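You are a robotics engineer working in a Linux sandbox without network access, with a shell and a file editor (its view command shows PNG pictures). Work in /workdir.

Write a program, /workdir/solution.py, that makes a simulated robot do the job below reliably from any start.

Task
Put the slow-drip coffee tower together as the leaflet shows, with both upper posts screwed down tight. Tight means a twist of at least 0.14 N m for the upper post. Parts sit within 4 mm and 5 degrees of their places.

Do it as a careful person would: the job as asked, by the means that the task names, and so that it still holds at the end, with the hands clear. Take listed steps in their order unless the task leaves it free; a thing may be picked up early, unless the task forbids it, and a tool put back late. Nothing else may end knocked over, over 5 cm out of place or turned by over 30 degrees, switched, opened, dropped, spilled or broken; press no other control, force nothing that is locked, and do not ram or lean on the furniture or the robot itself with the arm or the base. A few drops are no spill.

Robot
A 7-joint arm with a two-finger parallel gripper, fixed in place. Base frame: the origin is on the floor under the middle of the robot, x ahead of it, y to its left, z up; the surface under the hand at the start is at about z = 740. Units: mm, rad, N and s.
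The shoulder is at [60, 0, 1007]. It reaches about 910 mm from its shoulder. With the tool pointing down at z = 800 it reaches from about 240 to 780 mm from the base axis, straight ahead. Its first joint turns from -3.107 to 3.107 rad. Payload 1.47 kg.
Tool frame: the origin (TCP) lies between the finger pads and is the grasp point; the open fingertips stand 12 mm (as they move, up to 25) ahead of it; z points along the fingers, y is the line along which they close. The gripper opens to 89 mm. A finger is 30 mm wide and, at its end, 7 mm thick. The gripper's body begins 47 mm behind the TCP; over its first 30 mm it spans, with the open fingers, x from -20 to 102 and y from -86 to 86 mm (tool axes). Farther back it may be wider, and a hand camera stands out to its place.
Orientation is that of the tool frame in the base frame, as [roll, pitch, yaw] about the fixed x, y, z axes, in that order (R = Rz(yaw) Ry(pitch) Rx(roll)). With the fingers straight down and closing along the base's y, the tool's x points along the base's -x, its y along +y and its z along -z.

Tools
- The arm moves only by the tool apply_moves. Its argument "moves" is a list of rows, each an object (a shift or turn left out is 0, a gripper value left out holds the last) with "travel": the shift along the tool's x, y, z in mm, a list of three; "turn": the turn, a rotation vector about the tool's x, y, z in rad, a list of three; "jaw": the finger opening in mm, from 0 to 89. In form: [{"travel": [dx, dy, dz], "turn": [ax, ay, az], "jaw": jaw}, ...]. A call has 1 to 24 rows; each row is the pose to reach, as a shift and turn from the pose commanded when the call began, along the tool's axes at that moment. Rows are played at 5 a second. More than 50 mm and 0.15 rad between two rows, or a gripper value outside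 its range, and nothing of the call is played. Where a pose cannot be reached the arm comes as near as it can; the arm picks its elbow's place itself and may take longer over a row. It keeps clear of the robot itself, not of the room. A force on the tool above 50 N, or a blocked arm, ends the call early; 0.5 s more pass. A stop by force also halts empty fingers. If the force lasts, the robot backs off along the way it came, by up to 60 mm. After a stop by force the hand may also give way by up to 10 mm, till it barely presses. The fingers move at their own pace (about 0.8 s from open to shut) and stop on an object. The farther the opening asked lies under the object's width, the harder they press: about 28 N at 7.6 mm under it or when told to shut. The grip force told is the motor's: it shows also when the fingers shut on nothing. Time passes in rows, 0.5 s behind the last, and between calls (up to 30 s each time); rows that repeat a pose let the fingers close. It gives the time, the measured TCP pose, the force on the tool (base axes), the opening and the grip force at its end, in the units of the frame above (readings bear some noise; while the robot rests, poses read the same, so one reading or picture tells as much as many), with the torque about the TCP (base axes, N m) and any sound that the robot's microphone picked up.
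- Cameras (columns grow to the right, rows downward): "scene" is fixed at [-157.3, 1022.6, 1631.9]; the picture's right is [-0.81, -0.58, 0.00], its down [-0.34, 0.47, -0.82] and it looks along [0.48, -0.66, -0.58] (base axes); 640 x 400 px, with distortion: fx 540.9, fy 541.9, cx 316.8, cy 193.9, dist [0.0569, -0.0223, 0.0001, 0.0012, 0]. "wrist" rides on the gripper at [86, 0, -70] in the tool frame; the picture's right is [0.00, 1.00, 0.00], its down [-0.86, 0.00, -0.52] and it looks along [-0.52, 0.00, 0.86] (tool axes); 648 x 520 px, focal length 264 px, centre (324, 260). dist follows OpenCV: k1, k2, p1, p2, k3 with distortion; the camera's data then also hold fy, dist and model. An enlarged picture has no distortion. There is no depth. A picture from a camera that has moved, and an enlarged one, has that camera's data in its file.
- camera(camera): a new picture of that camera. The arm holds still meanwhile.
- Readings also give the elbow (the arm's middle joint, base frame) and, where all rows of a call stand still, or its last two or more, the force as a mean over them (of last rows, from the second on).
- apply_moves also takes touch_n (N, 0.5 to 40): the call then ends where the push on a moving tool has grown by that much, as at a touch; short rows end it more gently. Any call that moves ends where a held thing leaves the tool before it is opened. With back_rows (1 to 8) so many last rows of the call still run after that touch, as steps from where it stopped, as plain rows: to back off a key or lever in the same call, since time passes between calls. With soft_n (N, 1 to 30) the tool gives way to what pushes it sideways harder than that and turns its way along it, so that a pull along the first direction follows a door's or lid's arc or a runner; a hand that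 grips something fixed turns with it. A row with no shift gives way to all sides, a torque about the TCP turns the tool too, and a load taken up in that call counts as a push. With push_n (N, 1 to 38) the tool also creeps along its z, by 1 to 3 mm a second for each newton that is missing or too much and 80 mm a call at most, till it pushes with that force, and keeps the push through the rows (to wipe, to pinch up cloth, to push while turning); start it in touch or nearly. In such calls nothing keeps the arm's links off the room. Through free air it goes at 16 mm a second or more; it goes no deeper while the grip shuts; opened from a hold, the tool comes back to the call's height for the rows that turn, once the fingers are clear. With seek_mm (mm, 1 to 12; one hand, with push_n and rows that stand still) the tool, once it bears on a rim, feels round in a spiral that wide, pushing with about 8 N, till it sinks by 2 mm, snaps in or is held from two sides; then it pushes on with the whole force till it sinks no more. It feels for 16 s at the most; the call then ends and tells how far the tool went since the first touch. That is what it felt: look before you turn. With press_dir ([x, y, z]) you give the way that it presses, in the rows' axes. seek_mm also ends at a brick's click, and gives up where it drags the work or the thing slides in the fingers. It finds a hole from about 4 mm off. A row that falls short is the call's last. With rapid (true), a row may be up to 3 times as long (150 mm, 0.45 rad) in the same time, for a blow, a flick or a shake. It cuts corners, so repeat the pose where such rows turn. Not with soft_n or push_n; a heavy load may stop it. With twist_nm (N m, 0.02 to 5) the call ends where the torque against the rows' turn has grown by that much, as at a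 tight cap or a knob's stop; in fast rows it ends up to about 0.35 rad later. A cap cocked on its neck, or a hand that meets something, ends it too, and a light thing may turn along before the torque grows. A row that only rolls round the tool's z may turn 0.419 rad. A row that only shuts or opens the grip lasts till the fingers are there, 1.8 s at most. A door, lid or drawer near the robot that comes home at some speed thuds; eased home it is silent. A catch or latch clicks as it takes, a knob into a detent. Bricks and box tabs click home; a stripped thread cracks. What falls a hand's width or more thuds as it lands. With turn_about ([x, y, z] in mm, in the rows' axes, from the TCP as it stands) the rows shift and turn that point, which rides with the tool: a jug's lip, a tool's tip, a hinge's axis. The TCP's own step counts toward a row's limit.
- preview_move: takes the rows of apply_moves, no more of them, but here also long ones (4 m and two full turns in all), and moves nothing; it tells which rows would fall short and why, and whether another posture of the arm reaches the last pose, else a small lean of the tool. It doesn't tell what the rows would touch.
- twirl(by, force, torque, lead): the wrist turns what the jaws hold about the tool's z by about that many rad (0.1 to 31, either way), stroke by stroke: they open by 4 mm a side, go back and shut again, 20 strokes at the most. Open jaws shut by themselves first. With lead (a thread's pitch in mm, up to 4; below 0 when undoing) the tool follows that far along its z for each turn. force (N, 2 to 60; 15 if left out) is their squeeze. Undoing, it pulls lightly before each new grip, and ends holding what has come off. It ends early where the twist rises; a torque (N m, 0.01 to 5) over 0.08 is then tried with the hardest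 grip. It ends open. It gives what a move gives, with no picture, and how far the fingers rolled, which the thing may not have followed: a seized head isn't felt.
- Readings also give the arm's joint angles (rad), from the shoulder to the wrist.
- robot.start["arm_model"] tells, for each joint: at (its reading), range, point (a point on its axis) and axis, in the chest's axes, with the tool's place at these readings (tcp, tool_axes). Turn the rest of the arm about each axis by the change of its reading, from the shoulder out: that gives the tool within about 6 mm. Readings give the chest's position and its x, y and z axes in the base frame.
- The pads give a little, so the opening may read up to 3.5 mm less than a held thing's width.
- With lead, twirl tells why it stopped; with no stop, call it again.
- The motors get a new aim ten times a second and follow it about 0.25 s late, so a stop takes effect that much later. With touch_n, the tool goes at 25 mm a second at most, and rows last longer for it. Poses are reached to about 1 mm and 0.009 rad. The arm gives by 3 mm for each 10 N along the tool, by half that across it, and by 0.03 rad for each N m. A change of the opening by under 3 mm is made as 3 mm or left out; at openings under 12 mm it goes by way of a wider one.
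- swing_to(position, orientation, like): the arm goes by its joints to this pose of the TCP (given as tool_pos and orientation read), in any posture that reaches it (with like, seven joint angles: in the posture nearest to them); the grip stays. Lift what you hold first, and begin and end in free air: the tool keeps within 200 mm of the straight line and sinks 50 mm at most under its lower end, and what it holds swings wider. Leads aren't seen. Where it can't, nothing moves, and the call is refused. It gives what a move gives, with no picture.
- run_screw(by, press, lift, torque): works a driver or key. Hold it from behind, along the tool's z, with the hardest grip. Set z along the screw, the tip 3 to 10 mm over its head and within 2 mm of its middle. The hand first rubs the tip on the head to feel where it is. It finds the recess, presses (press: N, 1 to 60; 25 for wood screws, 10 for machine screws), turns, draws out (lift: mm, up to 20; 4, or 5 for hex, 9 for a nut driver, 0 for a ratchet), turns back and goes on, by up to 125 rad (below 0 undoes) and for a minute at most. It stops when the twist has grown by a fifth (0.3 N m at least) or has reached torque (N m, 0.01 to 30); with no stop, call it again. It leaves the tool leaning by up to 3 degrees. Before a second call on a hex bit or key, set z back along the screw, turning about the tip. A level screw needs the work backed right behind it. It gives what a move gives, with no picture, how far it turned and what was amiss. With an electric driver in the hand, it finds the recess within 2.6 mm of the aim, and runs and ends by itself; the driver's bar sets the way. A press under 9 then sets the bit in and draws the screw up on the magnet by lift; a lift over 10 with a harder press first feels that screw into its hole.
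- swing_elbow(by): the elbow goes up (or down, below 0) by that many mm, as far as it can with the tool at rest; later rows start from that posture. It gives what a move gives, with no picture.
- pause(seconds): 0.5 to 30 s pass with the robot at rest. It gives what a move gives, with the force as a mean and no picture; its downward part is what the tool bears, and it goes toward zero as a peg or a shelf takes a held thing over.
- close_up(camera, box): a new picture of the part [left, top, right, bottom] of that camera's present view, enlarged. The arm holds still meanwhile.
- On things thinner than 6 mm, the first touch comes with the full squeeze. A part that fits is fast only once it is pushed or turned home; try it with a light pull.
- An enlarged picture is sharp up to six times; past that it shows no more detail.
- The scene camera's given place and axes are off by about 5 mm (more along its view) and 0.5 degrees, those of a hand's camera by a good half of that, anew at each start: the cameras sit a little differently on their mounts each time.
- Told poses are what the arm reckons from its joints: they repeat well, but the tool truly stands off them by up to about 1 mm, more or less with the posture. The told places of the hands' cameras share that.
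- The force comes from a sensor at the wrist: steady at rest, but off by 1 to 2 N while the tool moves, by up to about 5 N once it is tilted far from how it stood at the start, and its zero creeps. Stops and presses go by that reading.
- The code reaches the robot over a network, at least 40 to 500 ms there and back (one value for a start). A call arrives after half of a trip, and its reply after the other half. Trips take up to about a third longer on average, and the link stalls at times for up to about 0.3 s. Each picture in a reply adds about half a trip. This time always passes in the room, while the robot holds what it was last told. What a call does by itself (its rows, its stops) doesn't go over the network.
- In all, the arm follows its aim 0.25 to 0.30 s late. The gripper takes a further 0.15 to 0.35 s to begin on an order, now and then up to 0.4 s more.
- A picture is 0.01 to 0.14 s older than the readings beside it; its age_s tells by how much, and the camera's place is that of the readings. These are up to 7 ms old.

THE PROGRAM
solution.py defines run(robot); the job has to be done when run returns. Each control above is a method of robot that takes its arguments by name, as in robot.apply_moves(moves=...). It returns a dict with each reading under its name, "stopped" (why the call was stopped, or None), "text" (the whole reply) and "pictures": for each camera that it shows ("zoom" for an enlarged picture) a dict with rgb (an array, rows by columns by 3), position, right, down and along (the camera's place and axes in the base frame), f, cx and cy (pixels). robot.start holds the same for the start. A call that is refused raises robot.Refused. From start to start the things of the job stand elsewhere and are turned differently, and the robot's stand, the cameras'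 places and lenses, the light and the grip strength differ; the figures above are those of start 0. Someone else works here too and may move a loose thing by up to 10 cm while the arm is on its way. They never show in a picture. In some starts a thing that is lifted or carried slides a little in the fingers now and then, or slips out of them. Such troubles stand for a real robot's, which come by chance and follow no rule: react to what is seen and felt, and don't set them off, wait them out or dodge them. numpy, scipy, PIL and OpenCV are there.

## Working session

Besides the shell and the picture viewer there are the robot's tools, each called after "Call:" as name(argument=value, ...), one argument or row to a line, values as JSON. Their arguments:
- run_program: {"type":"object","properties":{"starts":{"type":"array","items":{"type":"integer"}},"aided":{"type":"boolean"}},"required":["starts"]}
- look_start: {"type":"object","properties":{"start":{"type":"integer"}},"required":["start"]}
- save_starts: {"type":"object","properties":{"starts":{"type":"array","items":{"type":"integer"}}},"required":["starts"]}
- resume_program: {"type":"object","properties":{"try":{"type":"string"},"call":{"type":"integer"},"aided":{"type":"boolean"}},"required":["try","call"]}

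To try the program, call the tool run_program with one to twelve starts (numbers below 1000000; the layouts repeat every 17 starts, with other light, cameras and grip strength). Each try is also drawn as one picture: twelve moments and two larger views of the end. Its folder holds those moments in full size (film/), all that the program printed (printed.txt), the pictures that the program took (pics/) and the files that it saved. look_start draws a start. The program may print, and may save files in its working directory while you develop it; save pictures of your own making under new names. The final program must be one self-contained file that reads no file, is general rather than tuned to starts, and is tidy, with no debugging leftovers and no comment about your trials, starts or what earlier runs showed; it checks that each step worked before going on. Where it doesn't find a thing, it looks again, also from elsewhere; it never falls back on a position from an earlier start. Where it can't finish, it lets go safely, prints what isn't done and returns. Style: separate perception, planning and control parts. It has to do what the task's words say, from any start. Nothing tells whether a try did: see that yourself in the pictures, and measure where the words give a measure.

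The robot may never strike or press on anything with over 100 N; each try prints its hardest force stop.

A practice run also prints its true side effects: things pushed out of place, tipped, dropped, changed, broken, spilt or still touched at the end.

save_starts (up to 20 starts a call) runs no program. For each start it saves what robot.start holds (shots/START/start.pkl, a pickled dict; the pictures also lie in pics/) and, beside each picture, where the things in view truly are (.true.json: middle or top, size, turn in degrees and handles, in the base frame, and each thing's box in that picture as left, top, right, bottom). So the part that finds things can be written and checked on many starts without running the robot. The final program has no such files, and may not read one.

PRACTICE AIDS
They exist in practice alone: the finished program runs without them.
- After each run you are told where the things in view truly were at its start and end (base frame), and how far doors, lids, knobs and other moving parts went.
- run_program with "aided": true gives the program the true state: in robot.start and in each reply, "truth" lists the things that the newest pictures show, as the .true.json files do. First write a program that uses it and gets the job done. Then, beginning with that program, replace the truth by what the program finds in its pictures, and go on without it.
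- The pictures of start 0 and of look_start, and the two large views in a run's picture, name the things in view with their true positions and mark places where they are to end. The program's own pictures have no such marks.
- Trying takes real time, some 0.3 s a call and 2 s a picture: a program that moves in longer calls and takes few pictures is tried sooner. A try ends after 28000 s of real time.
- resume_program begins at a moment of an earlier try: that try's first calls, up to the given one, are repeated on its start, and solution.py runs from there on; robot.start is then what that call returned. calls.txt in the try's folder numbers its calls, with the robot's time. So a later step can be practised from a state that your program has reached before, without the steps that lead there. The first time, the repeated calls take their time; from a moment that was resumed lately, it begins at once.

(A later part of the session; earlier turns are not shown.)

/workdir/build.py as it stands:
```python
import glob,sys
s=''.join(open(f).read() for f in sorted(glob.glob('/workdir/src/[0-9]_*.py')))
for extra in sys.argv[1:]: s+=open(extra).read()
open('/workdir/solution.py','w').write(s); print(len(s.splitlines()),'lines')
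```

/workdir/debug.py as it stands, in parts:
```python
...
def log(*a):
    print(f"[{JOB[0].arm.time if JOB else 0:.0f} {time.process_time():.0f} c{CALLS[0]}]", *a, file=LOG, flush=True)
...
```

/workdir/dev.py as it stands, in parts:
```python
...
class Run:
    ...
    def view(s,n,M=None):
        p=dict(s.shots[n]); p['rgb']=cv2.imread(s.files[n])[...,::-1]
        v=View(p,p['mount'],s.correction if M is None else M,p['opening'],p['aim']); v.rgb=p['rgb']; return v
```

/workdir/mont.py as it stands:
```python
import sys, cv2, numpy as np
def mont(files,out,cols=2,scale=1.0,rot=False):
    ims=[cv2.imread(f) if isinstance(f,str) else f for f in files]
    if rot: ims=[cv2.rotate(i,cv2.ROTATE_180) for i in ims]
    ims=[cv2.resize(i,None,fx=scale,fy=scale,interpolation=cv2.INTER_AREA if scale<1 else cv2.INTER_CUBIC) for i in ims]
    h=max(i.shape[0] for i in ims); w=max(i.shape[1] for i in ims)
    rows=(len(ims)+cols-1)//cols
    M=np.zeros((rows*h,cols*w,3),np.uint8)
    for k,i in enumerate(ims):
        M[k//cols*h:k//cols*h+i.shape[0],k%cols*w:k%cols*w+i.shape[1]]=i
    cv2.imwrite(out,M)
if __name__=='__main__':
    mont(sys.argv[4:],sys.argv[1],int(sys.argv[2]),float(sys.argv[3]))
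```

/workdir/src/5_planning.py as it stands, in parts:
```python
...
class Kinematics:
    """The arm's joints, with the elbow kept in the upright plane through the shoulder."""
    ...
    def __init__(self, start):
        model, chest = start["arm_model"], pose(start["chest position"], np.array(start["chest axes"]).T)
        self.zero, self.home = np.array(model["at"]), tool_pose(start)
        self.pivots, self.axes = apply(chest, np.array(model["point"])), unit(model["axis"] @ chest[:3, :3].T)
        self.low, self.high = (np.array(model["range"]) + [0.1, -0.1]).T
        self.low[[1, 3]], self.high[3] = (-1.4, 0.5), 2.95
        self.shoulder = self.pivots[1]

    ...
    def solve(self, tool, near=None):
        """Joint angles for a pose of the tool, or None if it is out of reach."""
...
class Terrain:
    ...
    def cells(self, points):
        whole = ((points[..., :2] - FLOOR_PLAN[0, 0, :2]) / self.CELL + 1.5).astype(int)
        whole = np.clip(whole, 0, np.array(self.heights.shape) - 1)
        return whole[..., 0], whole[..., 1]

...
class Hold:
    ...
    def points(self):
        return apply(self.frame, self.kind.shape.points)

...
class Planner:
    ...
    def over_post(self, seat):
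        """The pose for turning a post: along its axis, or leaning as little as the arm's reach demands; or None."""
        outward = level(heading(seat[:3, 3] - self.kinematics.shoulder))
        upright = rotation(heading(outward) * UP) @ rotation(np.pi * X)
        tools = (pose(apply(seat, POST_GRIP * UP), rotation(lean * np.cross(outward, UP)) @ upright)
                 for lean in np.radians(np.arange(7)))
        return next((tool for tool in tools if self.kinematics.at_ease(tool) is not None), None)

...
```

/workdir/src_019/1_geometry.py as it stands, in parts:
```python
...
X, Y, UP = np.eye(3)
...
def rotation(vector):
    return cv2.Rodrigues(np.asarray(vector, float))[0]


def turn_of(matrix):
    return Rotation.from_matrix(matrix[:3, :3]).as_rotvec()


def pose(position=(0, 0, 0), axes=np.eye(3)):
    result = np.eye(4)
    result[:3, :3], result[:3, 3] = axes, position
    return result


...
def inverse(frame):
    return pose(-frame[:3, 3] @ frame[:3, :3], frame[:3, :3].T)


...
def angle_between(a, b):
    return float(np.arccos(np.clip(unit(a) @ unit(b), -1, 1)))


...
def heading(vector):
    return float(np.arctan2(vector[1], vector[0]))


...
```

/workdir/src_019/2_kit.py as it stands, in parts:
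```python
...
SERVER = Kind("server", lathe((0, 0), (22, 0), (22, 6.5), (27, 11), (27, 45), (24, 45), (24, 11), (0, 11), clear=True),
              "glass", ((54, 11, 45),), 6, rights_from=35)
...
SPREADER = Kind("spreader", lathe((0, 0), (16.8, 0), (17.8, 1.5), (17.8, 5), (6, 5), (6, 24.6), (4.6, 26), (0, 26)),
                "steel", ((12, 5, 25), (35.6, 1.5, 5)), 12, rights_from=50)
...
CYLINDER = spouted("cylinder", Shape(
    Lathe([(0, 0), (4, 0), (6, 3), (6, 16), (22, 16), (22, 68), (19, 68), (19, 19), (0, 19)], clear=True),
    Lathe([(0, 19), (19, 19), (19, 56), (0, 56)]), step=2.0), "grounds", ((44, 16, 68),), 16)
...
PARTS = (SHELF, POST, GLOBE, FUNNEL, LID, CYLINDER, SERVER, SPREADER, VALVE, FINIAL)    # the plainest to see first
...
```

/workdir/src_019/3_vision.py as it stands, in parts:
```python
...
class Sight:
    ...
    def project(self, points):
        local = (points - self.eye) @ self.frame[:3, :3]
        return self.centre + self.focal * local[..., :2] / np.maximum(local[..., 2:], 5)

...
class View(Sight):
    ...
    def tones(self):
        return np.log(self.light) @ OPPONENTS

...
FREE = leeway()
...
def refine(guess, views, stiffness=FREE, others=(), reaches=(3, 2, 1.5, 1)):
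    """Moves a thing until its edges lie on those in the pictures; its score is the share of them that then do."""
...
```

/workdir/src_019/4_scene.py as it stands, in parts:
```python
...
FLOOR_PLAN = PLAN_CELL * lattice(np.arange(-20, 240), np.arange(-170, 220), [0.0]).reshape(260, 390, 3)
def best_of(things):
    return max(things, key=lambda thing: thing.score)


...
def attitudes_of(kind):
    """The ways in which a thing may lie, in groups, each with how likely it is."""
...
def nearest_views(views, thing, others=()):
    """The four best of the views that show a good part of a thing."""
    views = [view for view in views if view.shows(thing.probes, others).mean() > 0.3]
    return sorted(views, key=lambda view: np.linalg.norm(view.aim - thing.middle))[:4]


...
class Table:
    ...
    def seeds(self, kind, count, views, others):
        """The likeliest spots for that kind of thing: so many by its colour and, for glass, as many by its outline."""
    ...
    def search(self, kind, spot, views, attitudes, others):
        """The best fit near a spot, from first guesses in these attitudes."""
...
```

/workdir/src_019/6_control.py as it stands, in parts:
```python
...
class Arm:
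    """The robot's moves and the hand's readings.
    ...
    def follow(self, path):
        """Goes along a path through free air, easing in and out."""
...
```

View /workdir/tmp/a.png

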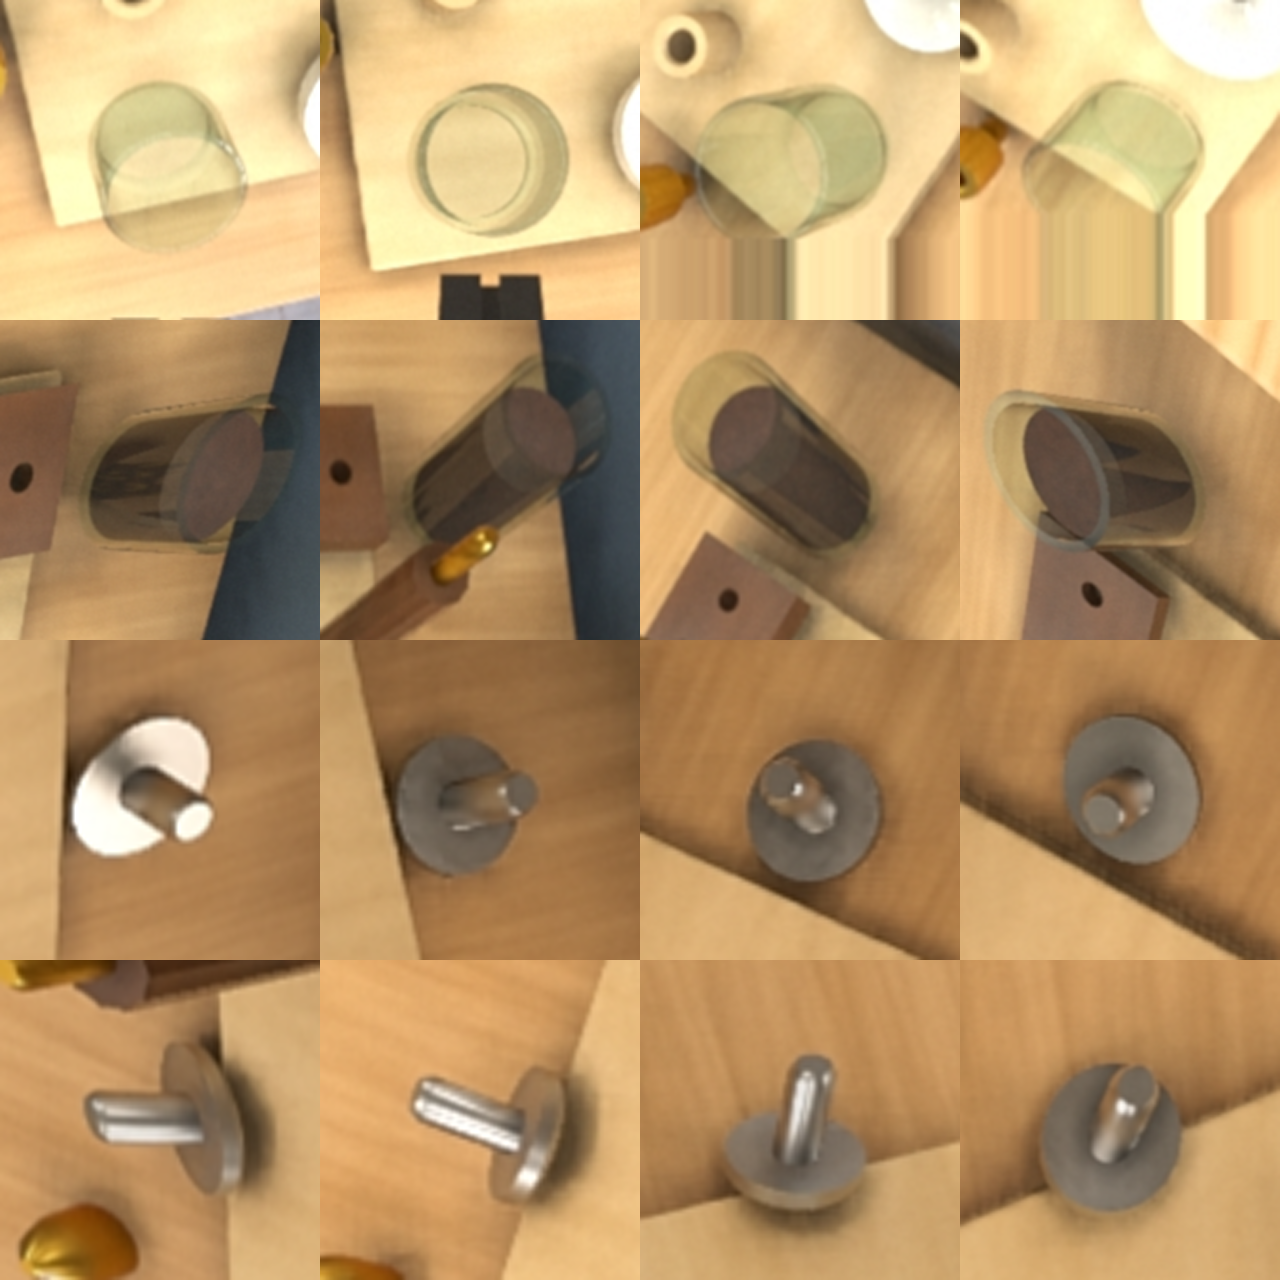

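```bash
cd /workdir && cat > t33.py <<'EOF'
from dev import *
for d,kind,p in (('020_start107',SERVER,(433,200,772)),('020_start107',CYLINDER,(752,171,774)),('020_start102',SPREADER,(414,-403,753)),('020_start109',SPREADER,(412,539,760))):
    r=Run(d,'before0'); p=np.array(p,float); vs=[r.view(n) for n in r.views]; T=r.table; s=Run(d,'survey')
    others=[t for t in [r.base]+r.boards+s.loose if t.kind not in PARTS or PARTS.index(t.kind)<PARTS.index(kind)]
    c=np.unravel_index(np.linalg.norm(FLOOR_PLAN[...,:2]-p[:2],axis=2).argmin(),T.top.shape); print(d,kind.name,'top',T.top[c],'surr',T.surroundings[c],'tone',T.tone)
    S=T.seeds(kind,8,vs,others); print('  ',[(int(np.linalg.norm((s-p)[:2])),round(float(v),2)) for s,v in S])
    F=[T.search(kind,p*[1,1,0],vs,att,others) for att,_ in attitudes_of(kind)[:2]]; f=best_of(F); V=nearest_views(vs,f); g=refine(f,V,FREE,others)
    print('  ',(f.middle-p).round(),round(f.score,2),'raw',round(g.score,2),[np.median(v.tones[v.cells(v.project(f.points[::7]))]-T.tone,0).round(2) for v in V])
    if kind is SERVER: cv2.imwrite('tmp/a.png',cv2.resize(np.dstack([T.top*255,T.surroundings,0*T.top]).astype(np.uint8),None,fx=2,fy=2))
EOF
python3 t33.py
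```

```text
020_start107 server top True surr 0.0 tone [ 5.43  0.21 -0.32]
   [(514, 0.58), (0, 0.51), (221, 0.47), (260, 0.45), (143, 0.4), (418, 0.34), (535, 0.26), (563, 0.23), (603, 0.88), (406, 0.87), (155, 0.77), (495, 0.77), (154, 0.75), (625, 0.71), (189, 0.61), (28, 0.61)]
   [ 0. -1.  1.] 0.35 raw 0.53 [array([-0.03, -0.1 ,  0.01], dtype=float32), array([-0.06, -0.07,  0.01], dtype=float32), array([-0.11, -0.09, -0.01], dtype=float32), array([-0.01, -0.1 , -0.02], dtype=float32)]
020_start107 cylinder top True surr 0.0 tone [ 5.43  0.21 -0.32]
   [(769, 0.3), (827, 0.2), (521, 0.19), (779, 0.17), (576, 0.14), (666, 0.11), (704, 0.11), (968, 0.08)]
   [ 0. -1.  0.] 0.41 raw 0.61 [array([-0.89,  0.06,  0.08], dtype=float32), array([-0.95,  0.06,  0.09], dtype=float32), array([-0.9 ,  0.05,  0.1 ], dtype=float32), array([-0.86,  0.06,  0.09], dtype=float32)]
020_start102 spreader top True surr 0.0 tone [ 5.14  0.36 -0.39]
   [(857, 0.68), (806, 0.68), (642, 0.5), (8, 0.44), (912, 0.28), (629, 0.21), (186, 0.12), (151, 0.08)]
   [-0. -0. -0.] 0.27 raw 0.6 [array([ 0.19, -0.24,  0.3 ], dtype=float32), array([-0.42, -0.16,  0.24], dtype=float32), array([-0.4 , -0.17,  0.25], dtype=float32), array([-0.31, -0.22,  0.26], dtype=float32)]
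020_start109 spreader top True surr 0.0 tone [ 5.17  0.37 -0.37]
   [(869, 0.7), (233, 0.64), (229, 0.64), (242, 0.63), (259, 0.63), (390, 0.57), (301, 0.53), (331, 0.52)]
   [0. 0. 0.] 0.54 raw 0.54 [array([-0.33, -0.1 ,  0.15], dtype=float32), array([-0.18, -0.1 ,  0.15], dtype=float32), array([-0.28, -0.2 ,  0.24], dtype=float32), array([-0.35, -0.21,  0.24], dtype=float32)]
```

```bash
cd /workdir && for s in 107 102; do awk '/review 0/{f=1} /review 1|STEP/{if(f)exit} f' runs/020_start$s/log.txt | sed 's/\[[0-9]* [0-9]* c[0-9]*\] *//; s/new //; s/  */ /g; s/ tilt / t/; s/ score / s/' | cut -c1-120 | tr '\n' ';'; echo; echo; done
```

```text
review 0 views 12-23 base [378.09 432.04 740. ] mount [-1.48 0.31 3.81] missing ['cylinder', 'server'];base [378.1 432. 793.3] t0.0 s0.00;board [145.7 643.4 753.4] t0.0 s0.43;board [629.4 149.8 754.1] t0.0 s0.29;shelf [219.2 724.7 762.1] t0.0 s0.76;shelf [708. 225.8 762.3] t0.0 s0.45;post [106.9 727.5 803.1] t0.0 s0.76;post [582.2 329.6 762.2] t90.1 s0.46;globe [233.3 613.4 790.1] t0.0 s0.74;globe [457.2 337.3 766.1] t82.6 s0.67;funnel [493.5 138.8 759.2] t0.0 s0.74;funnel [ 92.4 448.1 749.8] t1.9 s0.72;lid [573.4 168. 764.1] t0.0 s0.74;lid [-42. 577.6 754.1] t0.0 s0.69;cylinder [170. 670.4 786.2] t0.0 s0.66;server [ 13.8 500.5 762.5] t0.0 s0.49;spreader [574.1 54.3 763.1] t0.0 s0.65;spreader [ 0.7 689.9 759.8] t35.1 s0.58;valve [426.3 278. 757.2] t0.0 s0.67;valve [147.7 608.4 767.2] t0.0 s0.64;finial [104.6 663.5 762.6] t0.0 s0.74;finial [667.6 99.9 749.3] t89.9 s0.46;swing True [-0.2 -0.03 0.56 2.25 -0.92 0.21 0.73] [ 0.37 -0.03 0. 2.24 -0.96 0.22 0.76];swing True [-0.19 0.65 2.24 2.48 -1.07 0.84 0.71] [ 0.52 0.31 1.5 2.51 -0.84 0.72 0.55];swing False [-0.19 0.65 2.24 2.48 -1.07 0.84 0.71] [ 0.87 0.13 1.12 2.52 -0.72 0.66 0.46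];swing False [-0.19 0.65 2.24 2.48 -1.07 0.84 0.71] [ 1.22 -0.04 0.75 2.53 -0.6 0.61 0.38];swing True [-0.19 0.65 2.24 2.48 -1.07 0.84 0.71] [ 1.57 -0.22 0.37 2.54 -0.48 0.55 0.3 ];

review 0 views 12-23 base [521.73 73.66 740. ] mount [-0.12 0.78 -1.33] missing ['spreader'];base [521.7 73.7 793.2] t0.0 s0.00;board [500.4 350. 753.3] t0.0 s0.43;board [ 500.2 -340.1 753.7] t0.0 s0.37;shelf [609.9 349.9 762. ] t0.0 s0.74;shelf [ 609.9 -340.2 762.2] t0.0 s0.44;post [ 536.8 -335.3 802.7] t0.0 s0.78;post [537. 434.8 802.7] t0.0 s0.76;globe [536.9 264.9 789.7] t0.0 s0.74;globe [498.8 -93.9 766.5] t84.0 s0.71;funnel [ 395.8 -221.2 758.8] t0.0 s0.85;funnel [364.8 434.6 758.8] t0.0 s0.84;lid [ 466.9 -250.2 763.8] t0.0 s0.80;lid [466.9 349.7 763.8] t0.0 s0.76;cylinder [ 496.9 -412.2 773.9] t0.0 s0.67;cylinder [537. 349.9 785.8] t0.0 s0.67;server [368.7 247.9 772.2] t0.0 s0.62;server [ 369.9 -129. 772.2] t0.0 s0.41;spreader [518.1 514.6 752.8] t0.0 s0.65;valve [427.8 -82.8 757.5] t2.6 s0.67;valve [443.8 293. 766.8] t0.0 s0.64;finial [415.9 523.9 752.2] t0.0 s0.73;finial [ 554. -399.2 748.6] t89.8 s0.49;swing True [ 0.24 0.01 -0.52 1.89 -0.19 1.32 0.12] [-0.28 0.01 0. 1.89 -0.19 1.32 0.12];swing True [ 0.24 0.01 -0.52 1.89 -0.19 1.32 0.12] [-0.28 0.01 0. 1.89 -0.19 1.32 0.12];swing True [-0.99 -0.05 0.5 2.27 -0.86 0.21 0.68] [-0.49 -0.05 0. 2.27 -0.91 0.23 0.71];swing False [-0.33 -1.02 -0.53 2.66 -0.3 1.26 0.34] [-0.69 -0.94 -0.27 2.66 -0.03 1.25 0.09];swing False [-0.33 -1.02 -0.53 2.66 -0.3 1.26 0.34] [-1.05 -0.86 0. 2.66 0.23 1.24 -0.17];swing False [-0.33 -1.02 -0.53 2.66 -0.3 1.26 0.34] [-0.69 -0.94 -0.27 2.66 -0.03 1.25 0.08];swing False [-0.33 -1.02 -0.53 2.66 -0.3 1.26 0.34] [-1.05 -0.86 0. 2.66 0.23 1.24 -0.17];
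```

```bash
cd /workdir && grep -v swing runs/020_start105/log.txt | awk -F'[][ ]' '$2>1150 && $2<1380' | cut -c1-200 | head -24; echo; grep -v "swing" runs/020_start108/log.txt | awk -F'[][ ]' '($2>640 && $2<830) || ($2>1300 && $2<1400)' | cut -c1-250 | head -50
```

```text
[1179 226 c533]     measure finial [139, 140] d [-0.17 -0.83  0.34] [-1.4  0.  -0.8] score 0.88
[1184 226 c536]     taken 18.3
[1184 226 c536]   set down [549.2   -3.5  750.34] [-0.02  1.    0.  ]
[1196 226 c542]     hand 141 d [0.37 0.55 0.32] [ 0.  -0.1  0. ] score 0.81
[1202 226 c544]     lower from [ 0.48 -0.01 22.35] to [ 0.58 -0.21 -0.45] calls 1 18.3
[1230 229 c561] review 3 views 142-145 base [520.66 133.06 739.96] mount [0.91 1.36 1.19] missing []
[1230 229 c561] STEP finial 108.0
[1230 277 c561]   take finial [550.2   8.3 749.5] tilt 89.9 score 0.55 costs 3.6 1.4 1.5 foot [-4.1   0.   23.77] ax [-0.97  0.   -0.26]
[1271 278 c567]     measure finial [146, 147] d [-0.31  0.79 -0.12] [-0.  -0.  -0.2] score 0.87
[1277 278 c570]     taken 18.3
[1277 278 c570]   set down [553.7   -3.5  750.34] [-0.02  1.    0.  ]
[1282 278 c574]     hand 148 d [-0.2   0.52 -0.21] [-0.   0.1  0. ] score 0.80
[1288 278 c576]     lower from [ 0.15 -0.38 22.26] to [ 0.65  0.02 -1.14] calls 1 18.3
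[1312 281 c590] review 4 views 149-152 base [520.72 133.41 739.73] mount [0.91 1.36 1.19] missing []
[1312 281 c590] STEP finial 108.0
[1312 324 c590]   take finial [554.8   8.1 749.5] tilt 89.7 score 0.54 costs 3.6 1.5 1.5 foot [-4.1   0.   23.77] ax [-0.97  0.   -0.26]
[1356 324 c598]     measure finial [153, 154] d [-0.56  0.52 -0.19] [-0.2 -0.  -0.1] score 0.87
[1361 324 c601]     taken 18.3
[1361 324 c601]   set down [549.2   -3.5  750.34] [-0.02  1.    0.  ]
[1367 324 c605]     hand 155 d [-0.14  0.35 -0.15] [-0.   0.1  0. ] score 0.82
[1373 324 c607]     lower from [-0.26  0.15 22.29] to [ 0.24  0.25 -1.11] calls 1 18.3

[682 78 c277]   NOTE: None ['fingers rolled: 11.188', 'strokes: 8'] [0.2, 0.8, -0.1] [535.4, 532.3, 903.3] 29.6
[684 78 c278]   NOTE: the wrist has no room to roll ['fingers rolled: 0.0', 'strokes: 0'] [3.7, 4.6, 0.0] [534.3, 531.2, 903.0] 19.2
[743 78 c279]   NOTE: None ['fingers rolled: 6.109', 'strokes: 8'] [0.2, 0.6, 0.1] [534.1, 530.9, 903.3] 29.6
[745 78 c280]   NOTE: the wrist has no room to roll ['fingers rolled: 0.0', 'strokes: 0'] [2.0, 2.7, 0.1] [534.1, 531.0, 903.3] 19.2
[757 78 c287]     measure post [76, 77] d [-0.18 -0.52  0.8 ] [-0.  0.  0.] score 0.78
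[757 78 c287] TROUBLE a post is not screwed down [502.2 493.4 924.1] 35.5
[784 81 c302] review 2 views 78-81 base [454.74 457.88 739.83] mount [-2.74  1.22 -0.55] missing []
[1307 145 c555] review 6 views 141-144 base [455.48 458.14 740.08] mount [-2.74  1.22 -0.55] missing []
[1307 145 c555]     new finial [-27.2 612.  752.5] tilt 0.0 score 0.79
[1307 145 c555]     gone finial [ 24.4 663.6 752.3] tilt 0.0 score 0.66
[1307 145 c555] STEP finial -108.0
[1307 150 c555]   take finial [-27.2 612.  752.5] tilt 0.0 score 0.79 costs 1.9 1.8 3.5 foot [-0.    0.   28.99] ax [ 0.  0. -1.]
[1320 150 c561]     measure finial [145, 146] d [0.17 0.18 0.37] [-0. -0. -0.] score 0.80
[1326 150 c564]   NOTE: stopped in row 5: the held thing left the tool; the commanded pose is now the measured one [] [-0.2, 0.2, -0.3] [-27.4, 611.8, 791.1] 0.0
[1330 150 c566] TROUBLE a finial could not be lifted [-27.5 611.9 832.1] 32.0
[1365 151 c585]   NOTE: stopped in row 16: the arm was blocked (arm near the robot's body); the commanded pose is now the measured one [] [-0.1, 0.2, -1.3] [-165.2, 592.4, 987.1] 32.0
[1365 151 c585] TROUBLE a move was stopped (stopped in row 16: the arm was blocked (arm near the robot's body); the commanded pose is now the measured one) [-165.2  592.4  987.1] 32.0
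[1383 152 c592]   NOTE: None ["out of reach, approached as far as the arm can: row 12 (row 12: the arm would meet the robot's body; short by 26.0 mm and 0.052 rad)"] [0.2, 1.0, -0.6] [-157.5, 550.6, 1079.0] 32.0
```

```bash
cd /workdir && awk -F'[][ ]' '($2>1330 && $2<1420)' runs/020_start108/log.txt | cut -c1-170 | head -20;  echo; grep -v "swing" runs/020_start108/log.txt | awk -F'[][ ]' '($2>500 && $2<683) || ($2>783 && $2<900)' | grep "NOTE\|measure post\|STEP" | cut -c1-200; echo; grep -h "fingers rolled" runs/0{19,20}_start*/log.txt | sed 's/.*NOTE: //; s/\[[^f]*fingers rolled: / /; s/., .strokes://; s/\].*\] \[/ /' | awk '{print}' | cut -c1-110 | sort | head -50
```

```text
[1361 151 c584]     swing True [ 1.42 -0.09  0.47  2.35 -0.53  0.39  0.37] [ 1.9  -0.07  0.    2.34 -0.61  0.41  0.43]
[1365 151 c585]   NOTE: stopped in row 16: the arm was blocked (arm near the robot's body); the commanded pose is now the measured one [] [-0.1, 0.2, -1.3] [-165.2, 592.4
[1365 151 c585] TROUBLE a move was stopped (stopped in row 16: the arm was blocked (arm near the robot's body); the commanded pose is now the measured one) [-165.2  592.4
[1372 152 c588]     swing True [-0.02  0.88  2.51  2.06 -0.73  1.47  0.6 ] [ 0.54  0.46  1.8   2.07 -0.52  1.39  0.43]
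[1372 152 c588]     swing False [-0.04  0.87  2.52  2.06 -0.72  1.46  0.59] [ 0.81  0.25  1.44  2.08 -0.42  1.35  0.34]
[1372 152 c588]     swing False [-0.04  0.87  2.52  2.06 -0.72  1.46  0.59] [ 1.09  0.04  1.08  2.09 -0.31  1.31  0.26]
[1372 152 c588]     swing False [-0.04  0.87  2.52  2.06 -0.72  1.46  0.59] [ 1.37 -0.17  0.72  2.09 -0.21  1.28  0.17]
[1372 152 c588]     swing False [-0.04  0.87  2.52  2.06 -0.72  1.46  0.59] [ 1.65 -0.38  0.36  2.1  -0.1   1.24  0.08]
[1372 152 c588]     swing False [-0.04  0.87  2.52  2.06 -0.72  1.46  0.59] [ 1.93 -0.58  0.    2.11  0.    1.2  -0.  ]
[1374 152 c590]     swing True [-0.04  0.87  2.52  2.06 -0.72  1.46  0.59] [ 0.52  0.45  1.8   2.07 -0.51  1.38  0.42]
[1374 152 c590]     swing False [-0.06  0.86  2.52  2.06 -0.71  1.45  0.58] [ 0.8   0.24  1.44  2.08 -0.41  1.35  0.34]
[1374 152 c590]     swing False [-0.06  0.86  2.52  2.06 -0.71  1.45  0.58] [ 1.08  0.04  1.08  2.09 -0.31  1.31  0.25]
[1374 152 c590]     swing False [-0.06  0.86  2.52  2.06 -0.71  1.45  0.58] [ 1.37 -0.17  0.72  2.1  -0.21  1.27  0.17]
[1374 152 c590]     swing False [-0.06  0.86  2.52  2.06 -0.71  1.45  0.58] [ 1.65 -0.38  0.36  2.1  -0.1   1.23  0.08]
[1380 152 c591]     swing True [-0.06  0.86  2.52  2.06 -0.71  1.45  0.58] [ 1.93 -0.59  0.    2.11 -0.    1.19 -0.  ]
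[1383 152 c592]   NOTE: None ["out of reach, approached as far as the arm can: row 12 (row 12: the arm would meet the robot's body; short by 26.0 mm and 0.052 rad)"] [0.2
[1404 153 c606] review 9 views 150-152 base [455.48 458.14 740.08] mount [-2.74  1.22 -0.55] missing []
[1404 153 c606] STEP finial -108.0
[1404 157 c606]   take finial [-27.4 615.1 751.9] tilt 0.0 score 0.75 costs 1.9 1.8 3.5 foot [-0.    0.   28.99] ax [ 0.  0. -1.]
[1417 158 c612]     measure finial [153, 154] d [ 0.36 -0.12  0.21] [ 0. -0. -0.] score 0.82

[550 73 c239]   NOTE: the twist at the wrist rose to the torque asked for ['fingers rolled: 6.72', 'strokes: 6'] [0.4, 0.6, -0.2] [374.1, 386.1, 898.4] 29.6
[562 73 c247]     measure post [67, 68] d [-0.25 -0.12 -0.59] [-0.  0.  0.] score 0.80
[562 73 c247] STEP post 108.0
[577 76 c255]     measure post [69, 70] d [-0.27 -0.06 -0.83] [0. 0. 0.] score 0.78
[682 78 c277]   NOTE: None ['fingers rolled: 11.188', 'strokes: 8'] [0.2, 0.8, -0.1] [535.4, 532.3, 903.3] 29.6
[856 81 c306]   NOTE: None ['fingers rolled: 8.412', 'strokes: 8'] [0.3, 0.4, -0.1] [534.5, 531.5, 902.9] 29.6
[875 81 c307]   NOTE: the twist at the wrist rose to the torque asked for ['fingers rolled: 0.262', 'strokes: 2'] [0.4, 0.4, -0.3] [535.0, 531.6, 902.6] 29.6
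[886 82 c314]     measure post [82, 83] d [ 0.56  0.44 -0.09] [-0.  0.  0.] score 0.79
[886 82 c314] STEP cylinder -45.0

None  10.437 10' 527.3, 497.4, 900.1] 29.3
None  11.188 8' 535.4, 532.3, 903.3] 29.6
None  11.327 7' 491.2, 528.7, 901.2] 29.7
None  12.357 9' 560.1, 405.6, 901.1] 30.4
None  16.057 6' 414.7, 112.9, 902.7] 29.2
None  18.326 7' 330.7, 383.2, 901.7] 30.8
None  18.326 7' 337.5, 330.5, 901.3] 29.6
None  18.326 7' 366.0, 319.1, 901.1] 29.4
None  18.326 7' 375.6, 385.8, 899.9] 30.4
None  18.326 7' 386.3, 333.1, 899.5] 30.8
None  18.326 7' 413.8, 246.4, 901.5] 29.6
None  18.326 7' 433.5, 302.9, 902.3] 29.6
None  18.326 7' 476.8, 218.3, 901.1] 30.3
None  18.326 7' 477.8, 218.5, 900.2] 29.5
None  18.326 7' 511.1, 226.0, 900.7] 29.6
None  18.326 7' 547.6, 91.4, 901.3] 29.6
None  18.5 7' 302.2, 536.7, 902.0] 29.3
None  18.5 7' 427.0, 23.4, 900.3] 29.5
None  18.5 7' 462.4, 3.2, 900.8] 29.5
None  18.5 7' 462.6, 3.6, 899.7] 29.2
None  18.5 7' 526.5, 497.4, 901.8] 29.3
None  18.5 7' 574.6, 38.0, 900.8] 29.6
None  18.5 7' 589.1, 21.3, 902.5] 29.6
None  18.5 7' 617.9, 124.9, 901.0] 29.3
None  18.675 7' 357.9, 194.3, 899.7] 29.2
None  18.675 7' 424.8, 526.4, 901.5] 29.1
None  18.675 7' 486.9, 511.6, 900.9] 29.6
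None  18.675 7' 491.7, 527.5, 902.1] 29.7
None  18.675 7' 499.4, 474.5, 900.3] 29.6
None  18.675 7' 560.7, 406.8, 900.6] 29.6
None  18.675 7' 703.9, 128.5, 901.2] 29.6
None  18.85 7' 239.3, 301.0, 900.1] 29.1
None  18.85 7' 626.4, 153.5, 900.7] 29.6
None  19.024 7' 368.9, 474.5, 900.3] 29.1
None  19.024 7' 467.4, 397.3, 900.9] 30.0
None  19.199 7' 388.5, -72.8, 900.6] 30.0
None  19.373 7' 386.5, -57.1, 902.1] 29.1
None  6.109 8' 534.1, 530.9, 903.3] 29.6
None  8.186 7' 386.8, -56.6, 901.1] 29.1
None  8.412 8' 534.5, 531.5, 902.9] 29.6
None  9.425 7' 488.5, 514.3, 899.4] 29.1
it turns too hard, or the strokes slip, at about 0.18 N m  11.502 8' 476.9, 217.7, 900.0] 29.5
the twist at the wrist rose to the torque asked for  0.017 2' 386.7, -56.6, 901.0] 29.1
the twist at the wrist rose to the torque asked for  0.017 2' 527.0, 497.4, 900.1] 29.5
the twist at the wrist rose to the torque asked for  0.017 2' 560.1, 405.4, 901.3] 29.6
the twist at the wrist rose to the torque asked for  0.262 2' 535.0, 531.6, 902.6] 29.6
the twist at the wrist rose to the torque asked for  10.751 9' 330.3, 383.1, 900.2] 30.4
the twist at the wrist rose to the torque asked for  3.473 4' 491.4, 527.1, 899.6] 30.4
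the twist at the wrist rose to the torque asked for  4.381 8' 475.7, 220.6, 901.1] 30.0
the twist at the wrist rose to the torque asked for  5.411 4' 368.5, 474.7, 898.0] 29.1
```

```bash
cd /workdir && grep -h "fingers rolled" runs/015_start6/log.txt | cut -c1-170; cat > t34.py <<'EOF'
from dev import *
import re
big=set(); ref=set(); small=set()
for f in glob.glob('runs/0[12][089]_start*/log.txt'):
    first=None
    for l in open(f):
        m=re.search(r'swing (\w+) \[(.*)\] \[(.*)\]',l)
        if not m: first=None; continue
        a,b=np.array(m[2].split(),float),np.array(m[3].split(),float)
        if first is None: first=a
        if b[2]==0:
            key=tuple((np.round(b[[0,1,3,5]]/0.2)*0.2).round(1))
            (ref if m[1]=='False' else big if abs(first[2])>1 else small).add(key); first=None
for n,s in (('refused',ref),('big',big),('small',small)): print(n,' '.join(str(k).replace('np.float64','').replace('(','').replace(')','').replace(' ','') for k in sorted(s)))
for d in ('020_start108','020_start103','020_start104','020_start112','020_start110'):
    r=Run(d,'survey'); pl=Planner(Kinematics(r.start))
    for s in (-108,108):
        t=pl.over_post(r.base.frame@pose([s,0,93]))
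        if np.linalg.norm(t[:2,3])>680: print(d,t[:3,3],np.degrees(angle_between(t[:3,2],-UP)).round(1),pl.kinematics.solve(t))
print(np.array(r.start['arm_model']['range']).round(2).tolist())
EOF
python3 t34.py
```

```text
[504 100 c219]   NOTE: None ['fingers rolled: 18.5', 'strokes: 7'] [-0.2, -0.1, 0.0] [375.6, 384.9, 899.8] 29.2
[550 100 c220]   NOTE: the twist at the wrist rose to the torque asked for ['fingers rolled: 6.772', 'strokes: 5'] [0.0, -0.1, 0.2] [374.8, 385.0, 899.2] 29.2
[682 104 c258]   NOTE: None ['fingers rolled: 17.436', 'strokes: 7'] [0.0, 0.1, 0.2] [534.1, 532.4, 902.6] 30.0
[730 104 c259]   NOTE: the twist at the wrist rose to the torque asked for ['fingers rolled: 7.592', 'strokes: 5'] [0.2, 0.2, 0.1] [533.0, 529.3, 902.4] 29.2
[787 107 c281]   NOTE: the twist at the wrist rose to the torque asked for ['fingers rolled: 0.017', 'strokes: 2'] [0.4, 0.2, 0.2] [533.5, 529.7, 904.4] 29.2
refused -1.4,-0.6,2.6,1.0 -1.2,-1.0,2.6,1.4 -1.2,-1.0,2.8,1.2 -1.2,-0.8,2.6,1.2 -1.2,-0.8,2.8,0.6 -1.0,-0.8,2.6,1.2 -1.0,0.6,1.2,1.8 -0.8,-0.8,2.8,0.6 2.0,-0.6,2.2,1.2 2.0,0.2,1.6,1.4 2.0,0.2,2.0,0.8 2.0,0.4,1.6,1.4
big 2.0,-0.6,2.2,1.2
small -1.2,0.0,1.8,1.4 -1.0,0.0,2.2,0.8 -0.8,-0.0,1.8,1.4 -0.6,0.0,2.2,0.8 -0.4,0.0,2.0,1.0 -0.4,-0.0,2.0,1.2 -0.4,-0.0,2.2,0.2 -0.2,0.0,1.8,1.4 0.0,0.0,2.4,0.8 0.2,0.0,2.4,0.4 0.4,-0.0,2.2,0.2 0.4,0.0,2.2,0.4 0.4,0.0,2.4,0.8 0.8,-0.0,2.0,1.4 0.8,-0.0,2.2,0.2 0.8,-0.0,2.2,1.0 0.8,0.0,2.6,-0.6 1.0,0.0,1.8,1.0 1.0,-0.0,2.0,1.2 1.2,0.0,2.0,1.0 1.2,-0.0,2.4,0.8 1.4,-0.0,2.0,1.2 1.4,0.0,2.2,0.2 1.4,-0.0,2.4,0.8 1.8,0.0,2.2,0.8 1.8,-0.0,2.4,0.4 1.8,0.0,2.4,0.6 1.8,0.0,2.4,0.8 2.0,-0.0,2.0,1.0
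020_start108 [534.48 530.98 903.99] 2.0 [ 0.84  1.03  0.    0.67  0.    1.41 -0.  ]
020_start103 [491.78 527.37 904.28] 0.0 [ 0.88  0.85  0.    0.97  0.    1.32 -0.  ]
020_start104 [704.08 128.29 903.86] 0.0 [ 0.2   0.72  0.    1.2  -0.    1.22  0.  ]
020_start112 [526.19 496.74 904.16] 0.0 [ 0.82  0.85  0.    0.98 -0.    1.32  0.  ]
020_start110 [486.95 511.68 903.58] 0.0 [ 0.88  0.76  0.    1.12 -0.    1.26 -0.  ]
[[-3.05, 3.05], [-2.02, 2.06], [-3.05, 3.05], [-0.05, 3.16], [-3.05, 3.05], [-1.66, 3.11], [-3.05, 3.05]]
```

```bash
cd /workdir && cat > probe.py <<'EOF'

def run(robot):
    arm = Arm(robot); out = open("log.txt", "w")
    for z in (850, 1050):
        print("z", z, file=out)
        for y in (700, 600, 500, 400, 300, -300, -400, -500):
            row = ""
            for x in range(-450, 101, 50):
                h = heading([x - 60, y]); r = np.hypot(x - 60, y)
                tools = [pose([60 + r * np.cos(a), r * np.sin(a), z], rotation(a * UP) @ rotation(np.pi * X)) for a in np.linspace(0, h, 6)]
                steps = [inverse(arm.aim) @ t for t in tools]
                try: text = robot.preview_move(moves=[{"travel": s[:3, 3].tolist(), "turn": turn_of(s).tolist()} for s in steps])["text"]
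                except robot.Refused as e: text = "REF" + str(e)
                row += "B" if "body" in text else "R" if "REF" in text else "x" if "short" in text else "."
                if (x, y, z) in ((-200, 500, 1050), (0, 500, 1050)): print(text[:300], file=out)
            print(f"{y:5d}", row, file=out)
    k = Kinematics(robot.start)
    for a in (1.2,):
        t = pose([60 + 420 * np.cos(a), 420 * np.sin(a), 1250], rotation(2.9 * UP) @ rotation(-1.2 * Y) @ rotation(np.pi * X))
        arm.follow([pose(t[:3, 3], rotation(a * UP) @ rotation(np.pi * X))])
        try: arm.follow([t])
        except Trouble: pass
        robot.camera(camera="wrist")
EOF
python3 build.py probe.py
```

```text
2086 lines
```

Call:
run_program(
  starts=[108],
  aided=true,
)

```text
start 108: the program ran to its end; ended at 29 s after 195 calls; force stops 0; side effects: none; picture: runs/021_start108/film.png
truly, at the start (base frame, mm): tower base middle [455.0, 458.0, 793.0], turned 43.0 degrees; drip server middle [199.0, 503.0, 772.0], turned -45.0 degrees; server funnel middle [139.0, 564.0, 759.0], turned -45.0 degrees; grounds cylinder middle [238.0, 663.0, 786.0], turned -45.0 degrees; drip spreader middle [120.0, 647.0, 763.0], turned -146.0 degrees; drip valve middle [130.0, 465.0, 757.0], turned -96.0 degrees; water globe middle [396.0, 520.0, 766.0], turned -171.0 degrees; globe lid middle [189.0, 613.0, 764.0], turned -45.0 degrees; post finial middle [25.0, 664.0, 752.0], turned -65.0 degrees; tower shelf middle [290.0, 714.0, 762.0], turned -45.0 degrees; drip server middle [503.0, 199.0, 772.0], turned -45.0 degrees; server funnel middle [643.0, 92.0, 759.0], turned 16.0 degrees; grounds cylinder middle [663.0, 238.0, 786.0], turned -45.0 degrees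; drip spreader middle [735.0, 65.0, 753.0], turned 33.0 degrees; drip valve middle [469.0, 265.0, 757.0], turned -22.0 degrees; water globe middle [602.0, 298.0, 790.0], turned -45.0 degrees
truly, at the end (base frame, mm): tower base middle [455.0, 458.0, 793.0], turned 43.0 degrees; drip server middle [199.0, 503.0, 772.0], turned -45.0 degrees; server funnel middle [139.0, 564.0, 759.0], turned -45.0 degrees; grounds cylinder middle [238.0, 663.0, 786.0], turned -45.0 degrees; drip spreader middle [120.0, 647.0, 763.0], turned -146.0 degrees; drip valve middle [130.0, 465.0, 757.0], turned -96.0 degrees; water globe middle [396.0, 520.0, 766.0], turned -171.0 degrees; globe lid middle [189.0, 613.0, 764.0], turned -45.0 degrees; post finial middle [25.0, 664.0, 752.0], turned -65.0 degrees; tower shelf middle [290.0, 714.0, 762.0], turned -45.0 degrees; drip server middle [503.0, 199.0, 772.0], turned -45.0 degrees; server funnel middle [643.0, 92.0, 759.0], turned 16.0 degrees; grounds cylinder middle [663.0, 238.0, 786.0], turned -45.0 degrees; drip spreader middle [735.0, 65.0, 753.0], turned 33.0 degrees; drip valve middle [469.0, 265.0, 757.0], turned -22.0 degrees; water globe middle [602.0, 298.0, 790.0], turned -45.0 degrees
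```

```bash
cd /workdir && cat runs/021_start108/log.txt; ls runs/021_start108/pics runs/021_start108/film | tr '\n' ' '; python3 - <<'EOF'
import cv2,glob,numpy as np
a=cv2.imread(sorted(glob.glob('/workdir/runs/021_start108/pics/*wrist*.png'))[-1]); b=cv2.imread(sorted(glob.glob('/workdir/runs/021_start108/pics/*scene*.png'))[0])
cv2.imwrite('/workdir/tmp/a.png',np.hstack([cv2.resize(a,(498,400)),b]))
EOF
```

```text
z 850
  700 xxxxxxx.....
  600 xxx.........
  500 B...........
  400 ............
  300 .....BBB....
 -300 xxxxxxxxxxxx
 -400 xxxxxxxxxxxx
 -500 xxxxxxxxxxxx
z 1050
  700 xxxxxxxxxxxx
  600 xxxxx.......
every row is in reach
every row is in reach
  500 xxB.........
  400 B....B......
  300 B..BB.B.....
 -300 xxxxxBBBBBBB
 -400 xxxxxxxxxxBx
 -500 xxxxxxxxxxxx
runs/021_start108/film: 00_0s.png 01_5s.png 02_5s.png 03_10s.png 04_10s.png 05_15s.png 06_15s.png 07_20s.png 08_20s.png 09_29s.png 10_29s.png 11_29s.png  runs/021_start108/pics: 000_scene.json 000_scene.png 000_wrist.json 000_wrist.png 200_wrist.json 200_wrist.png 
```

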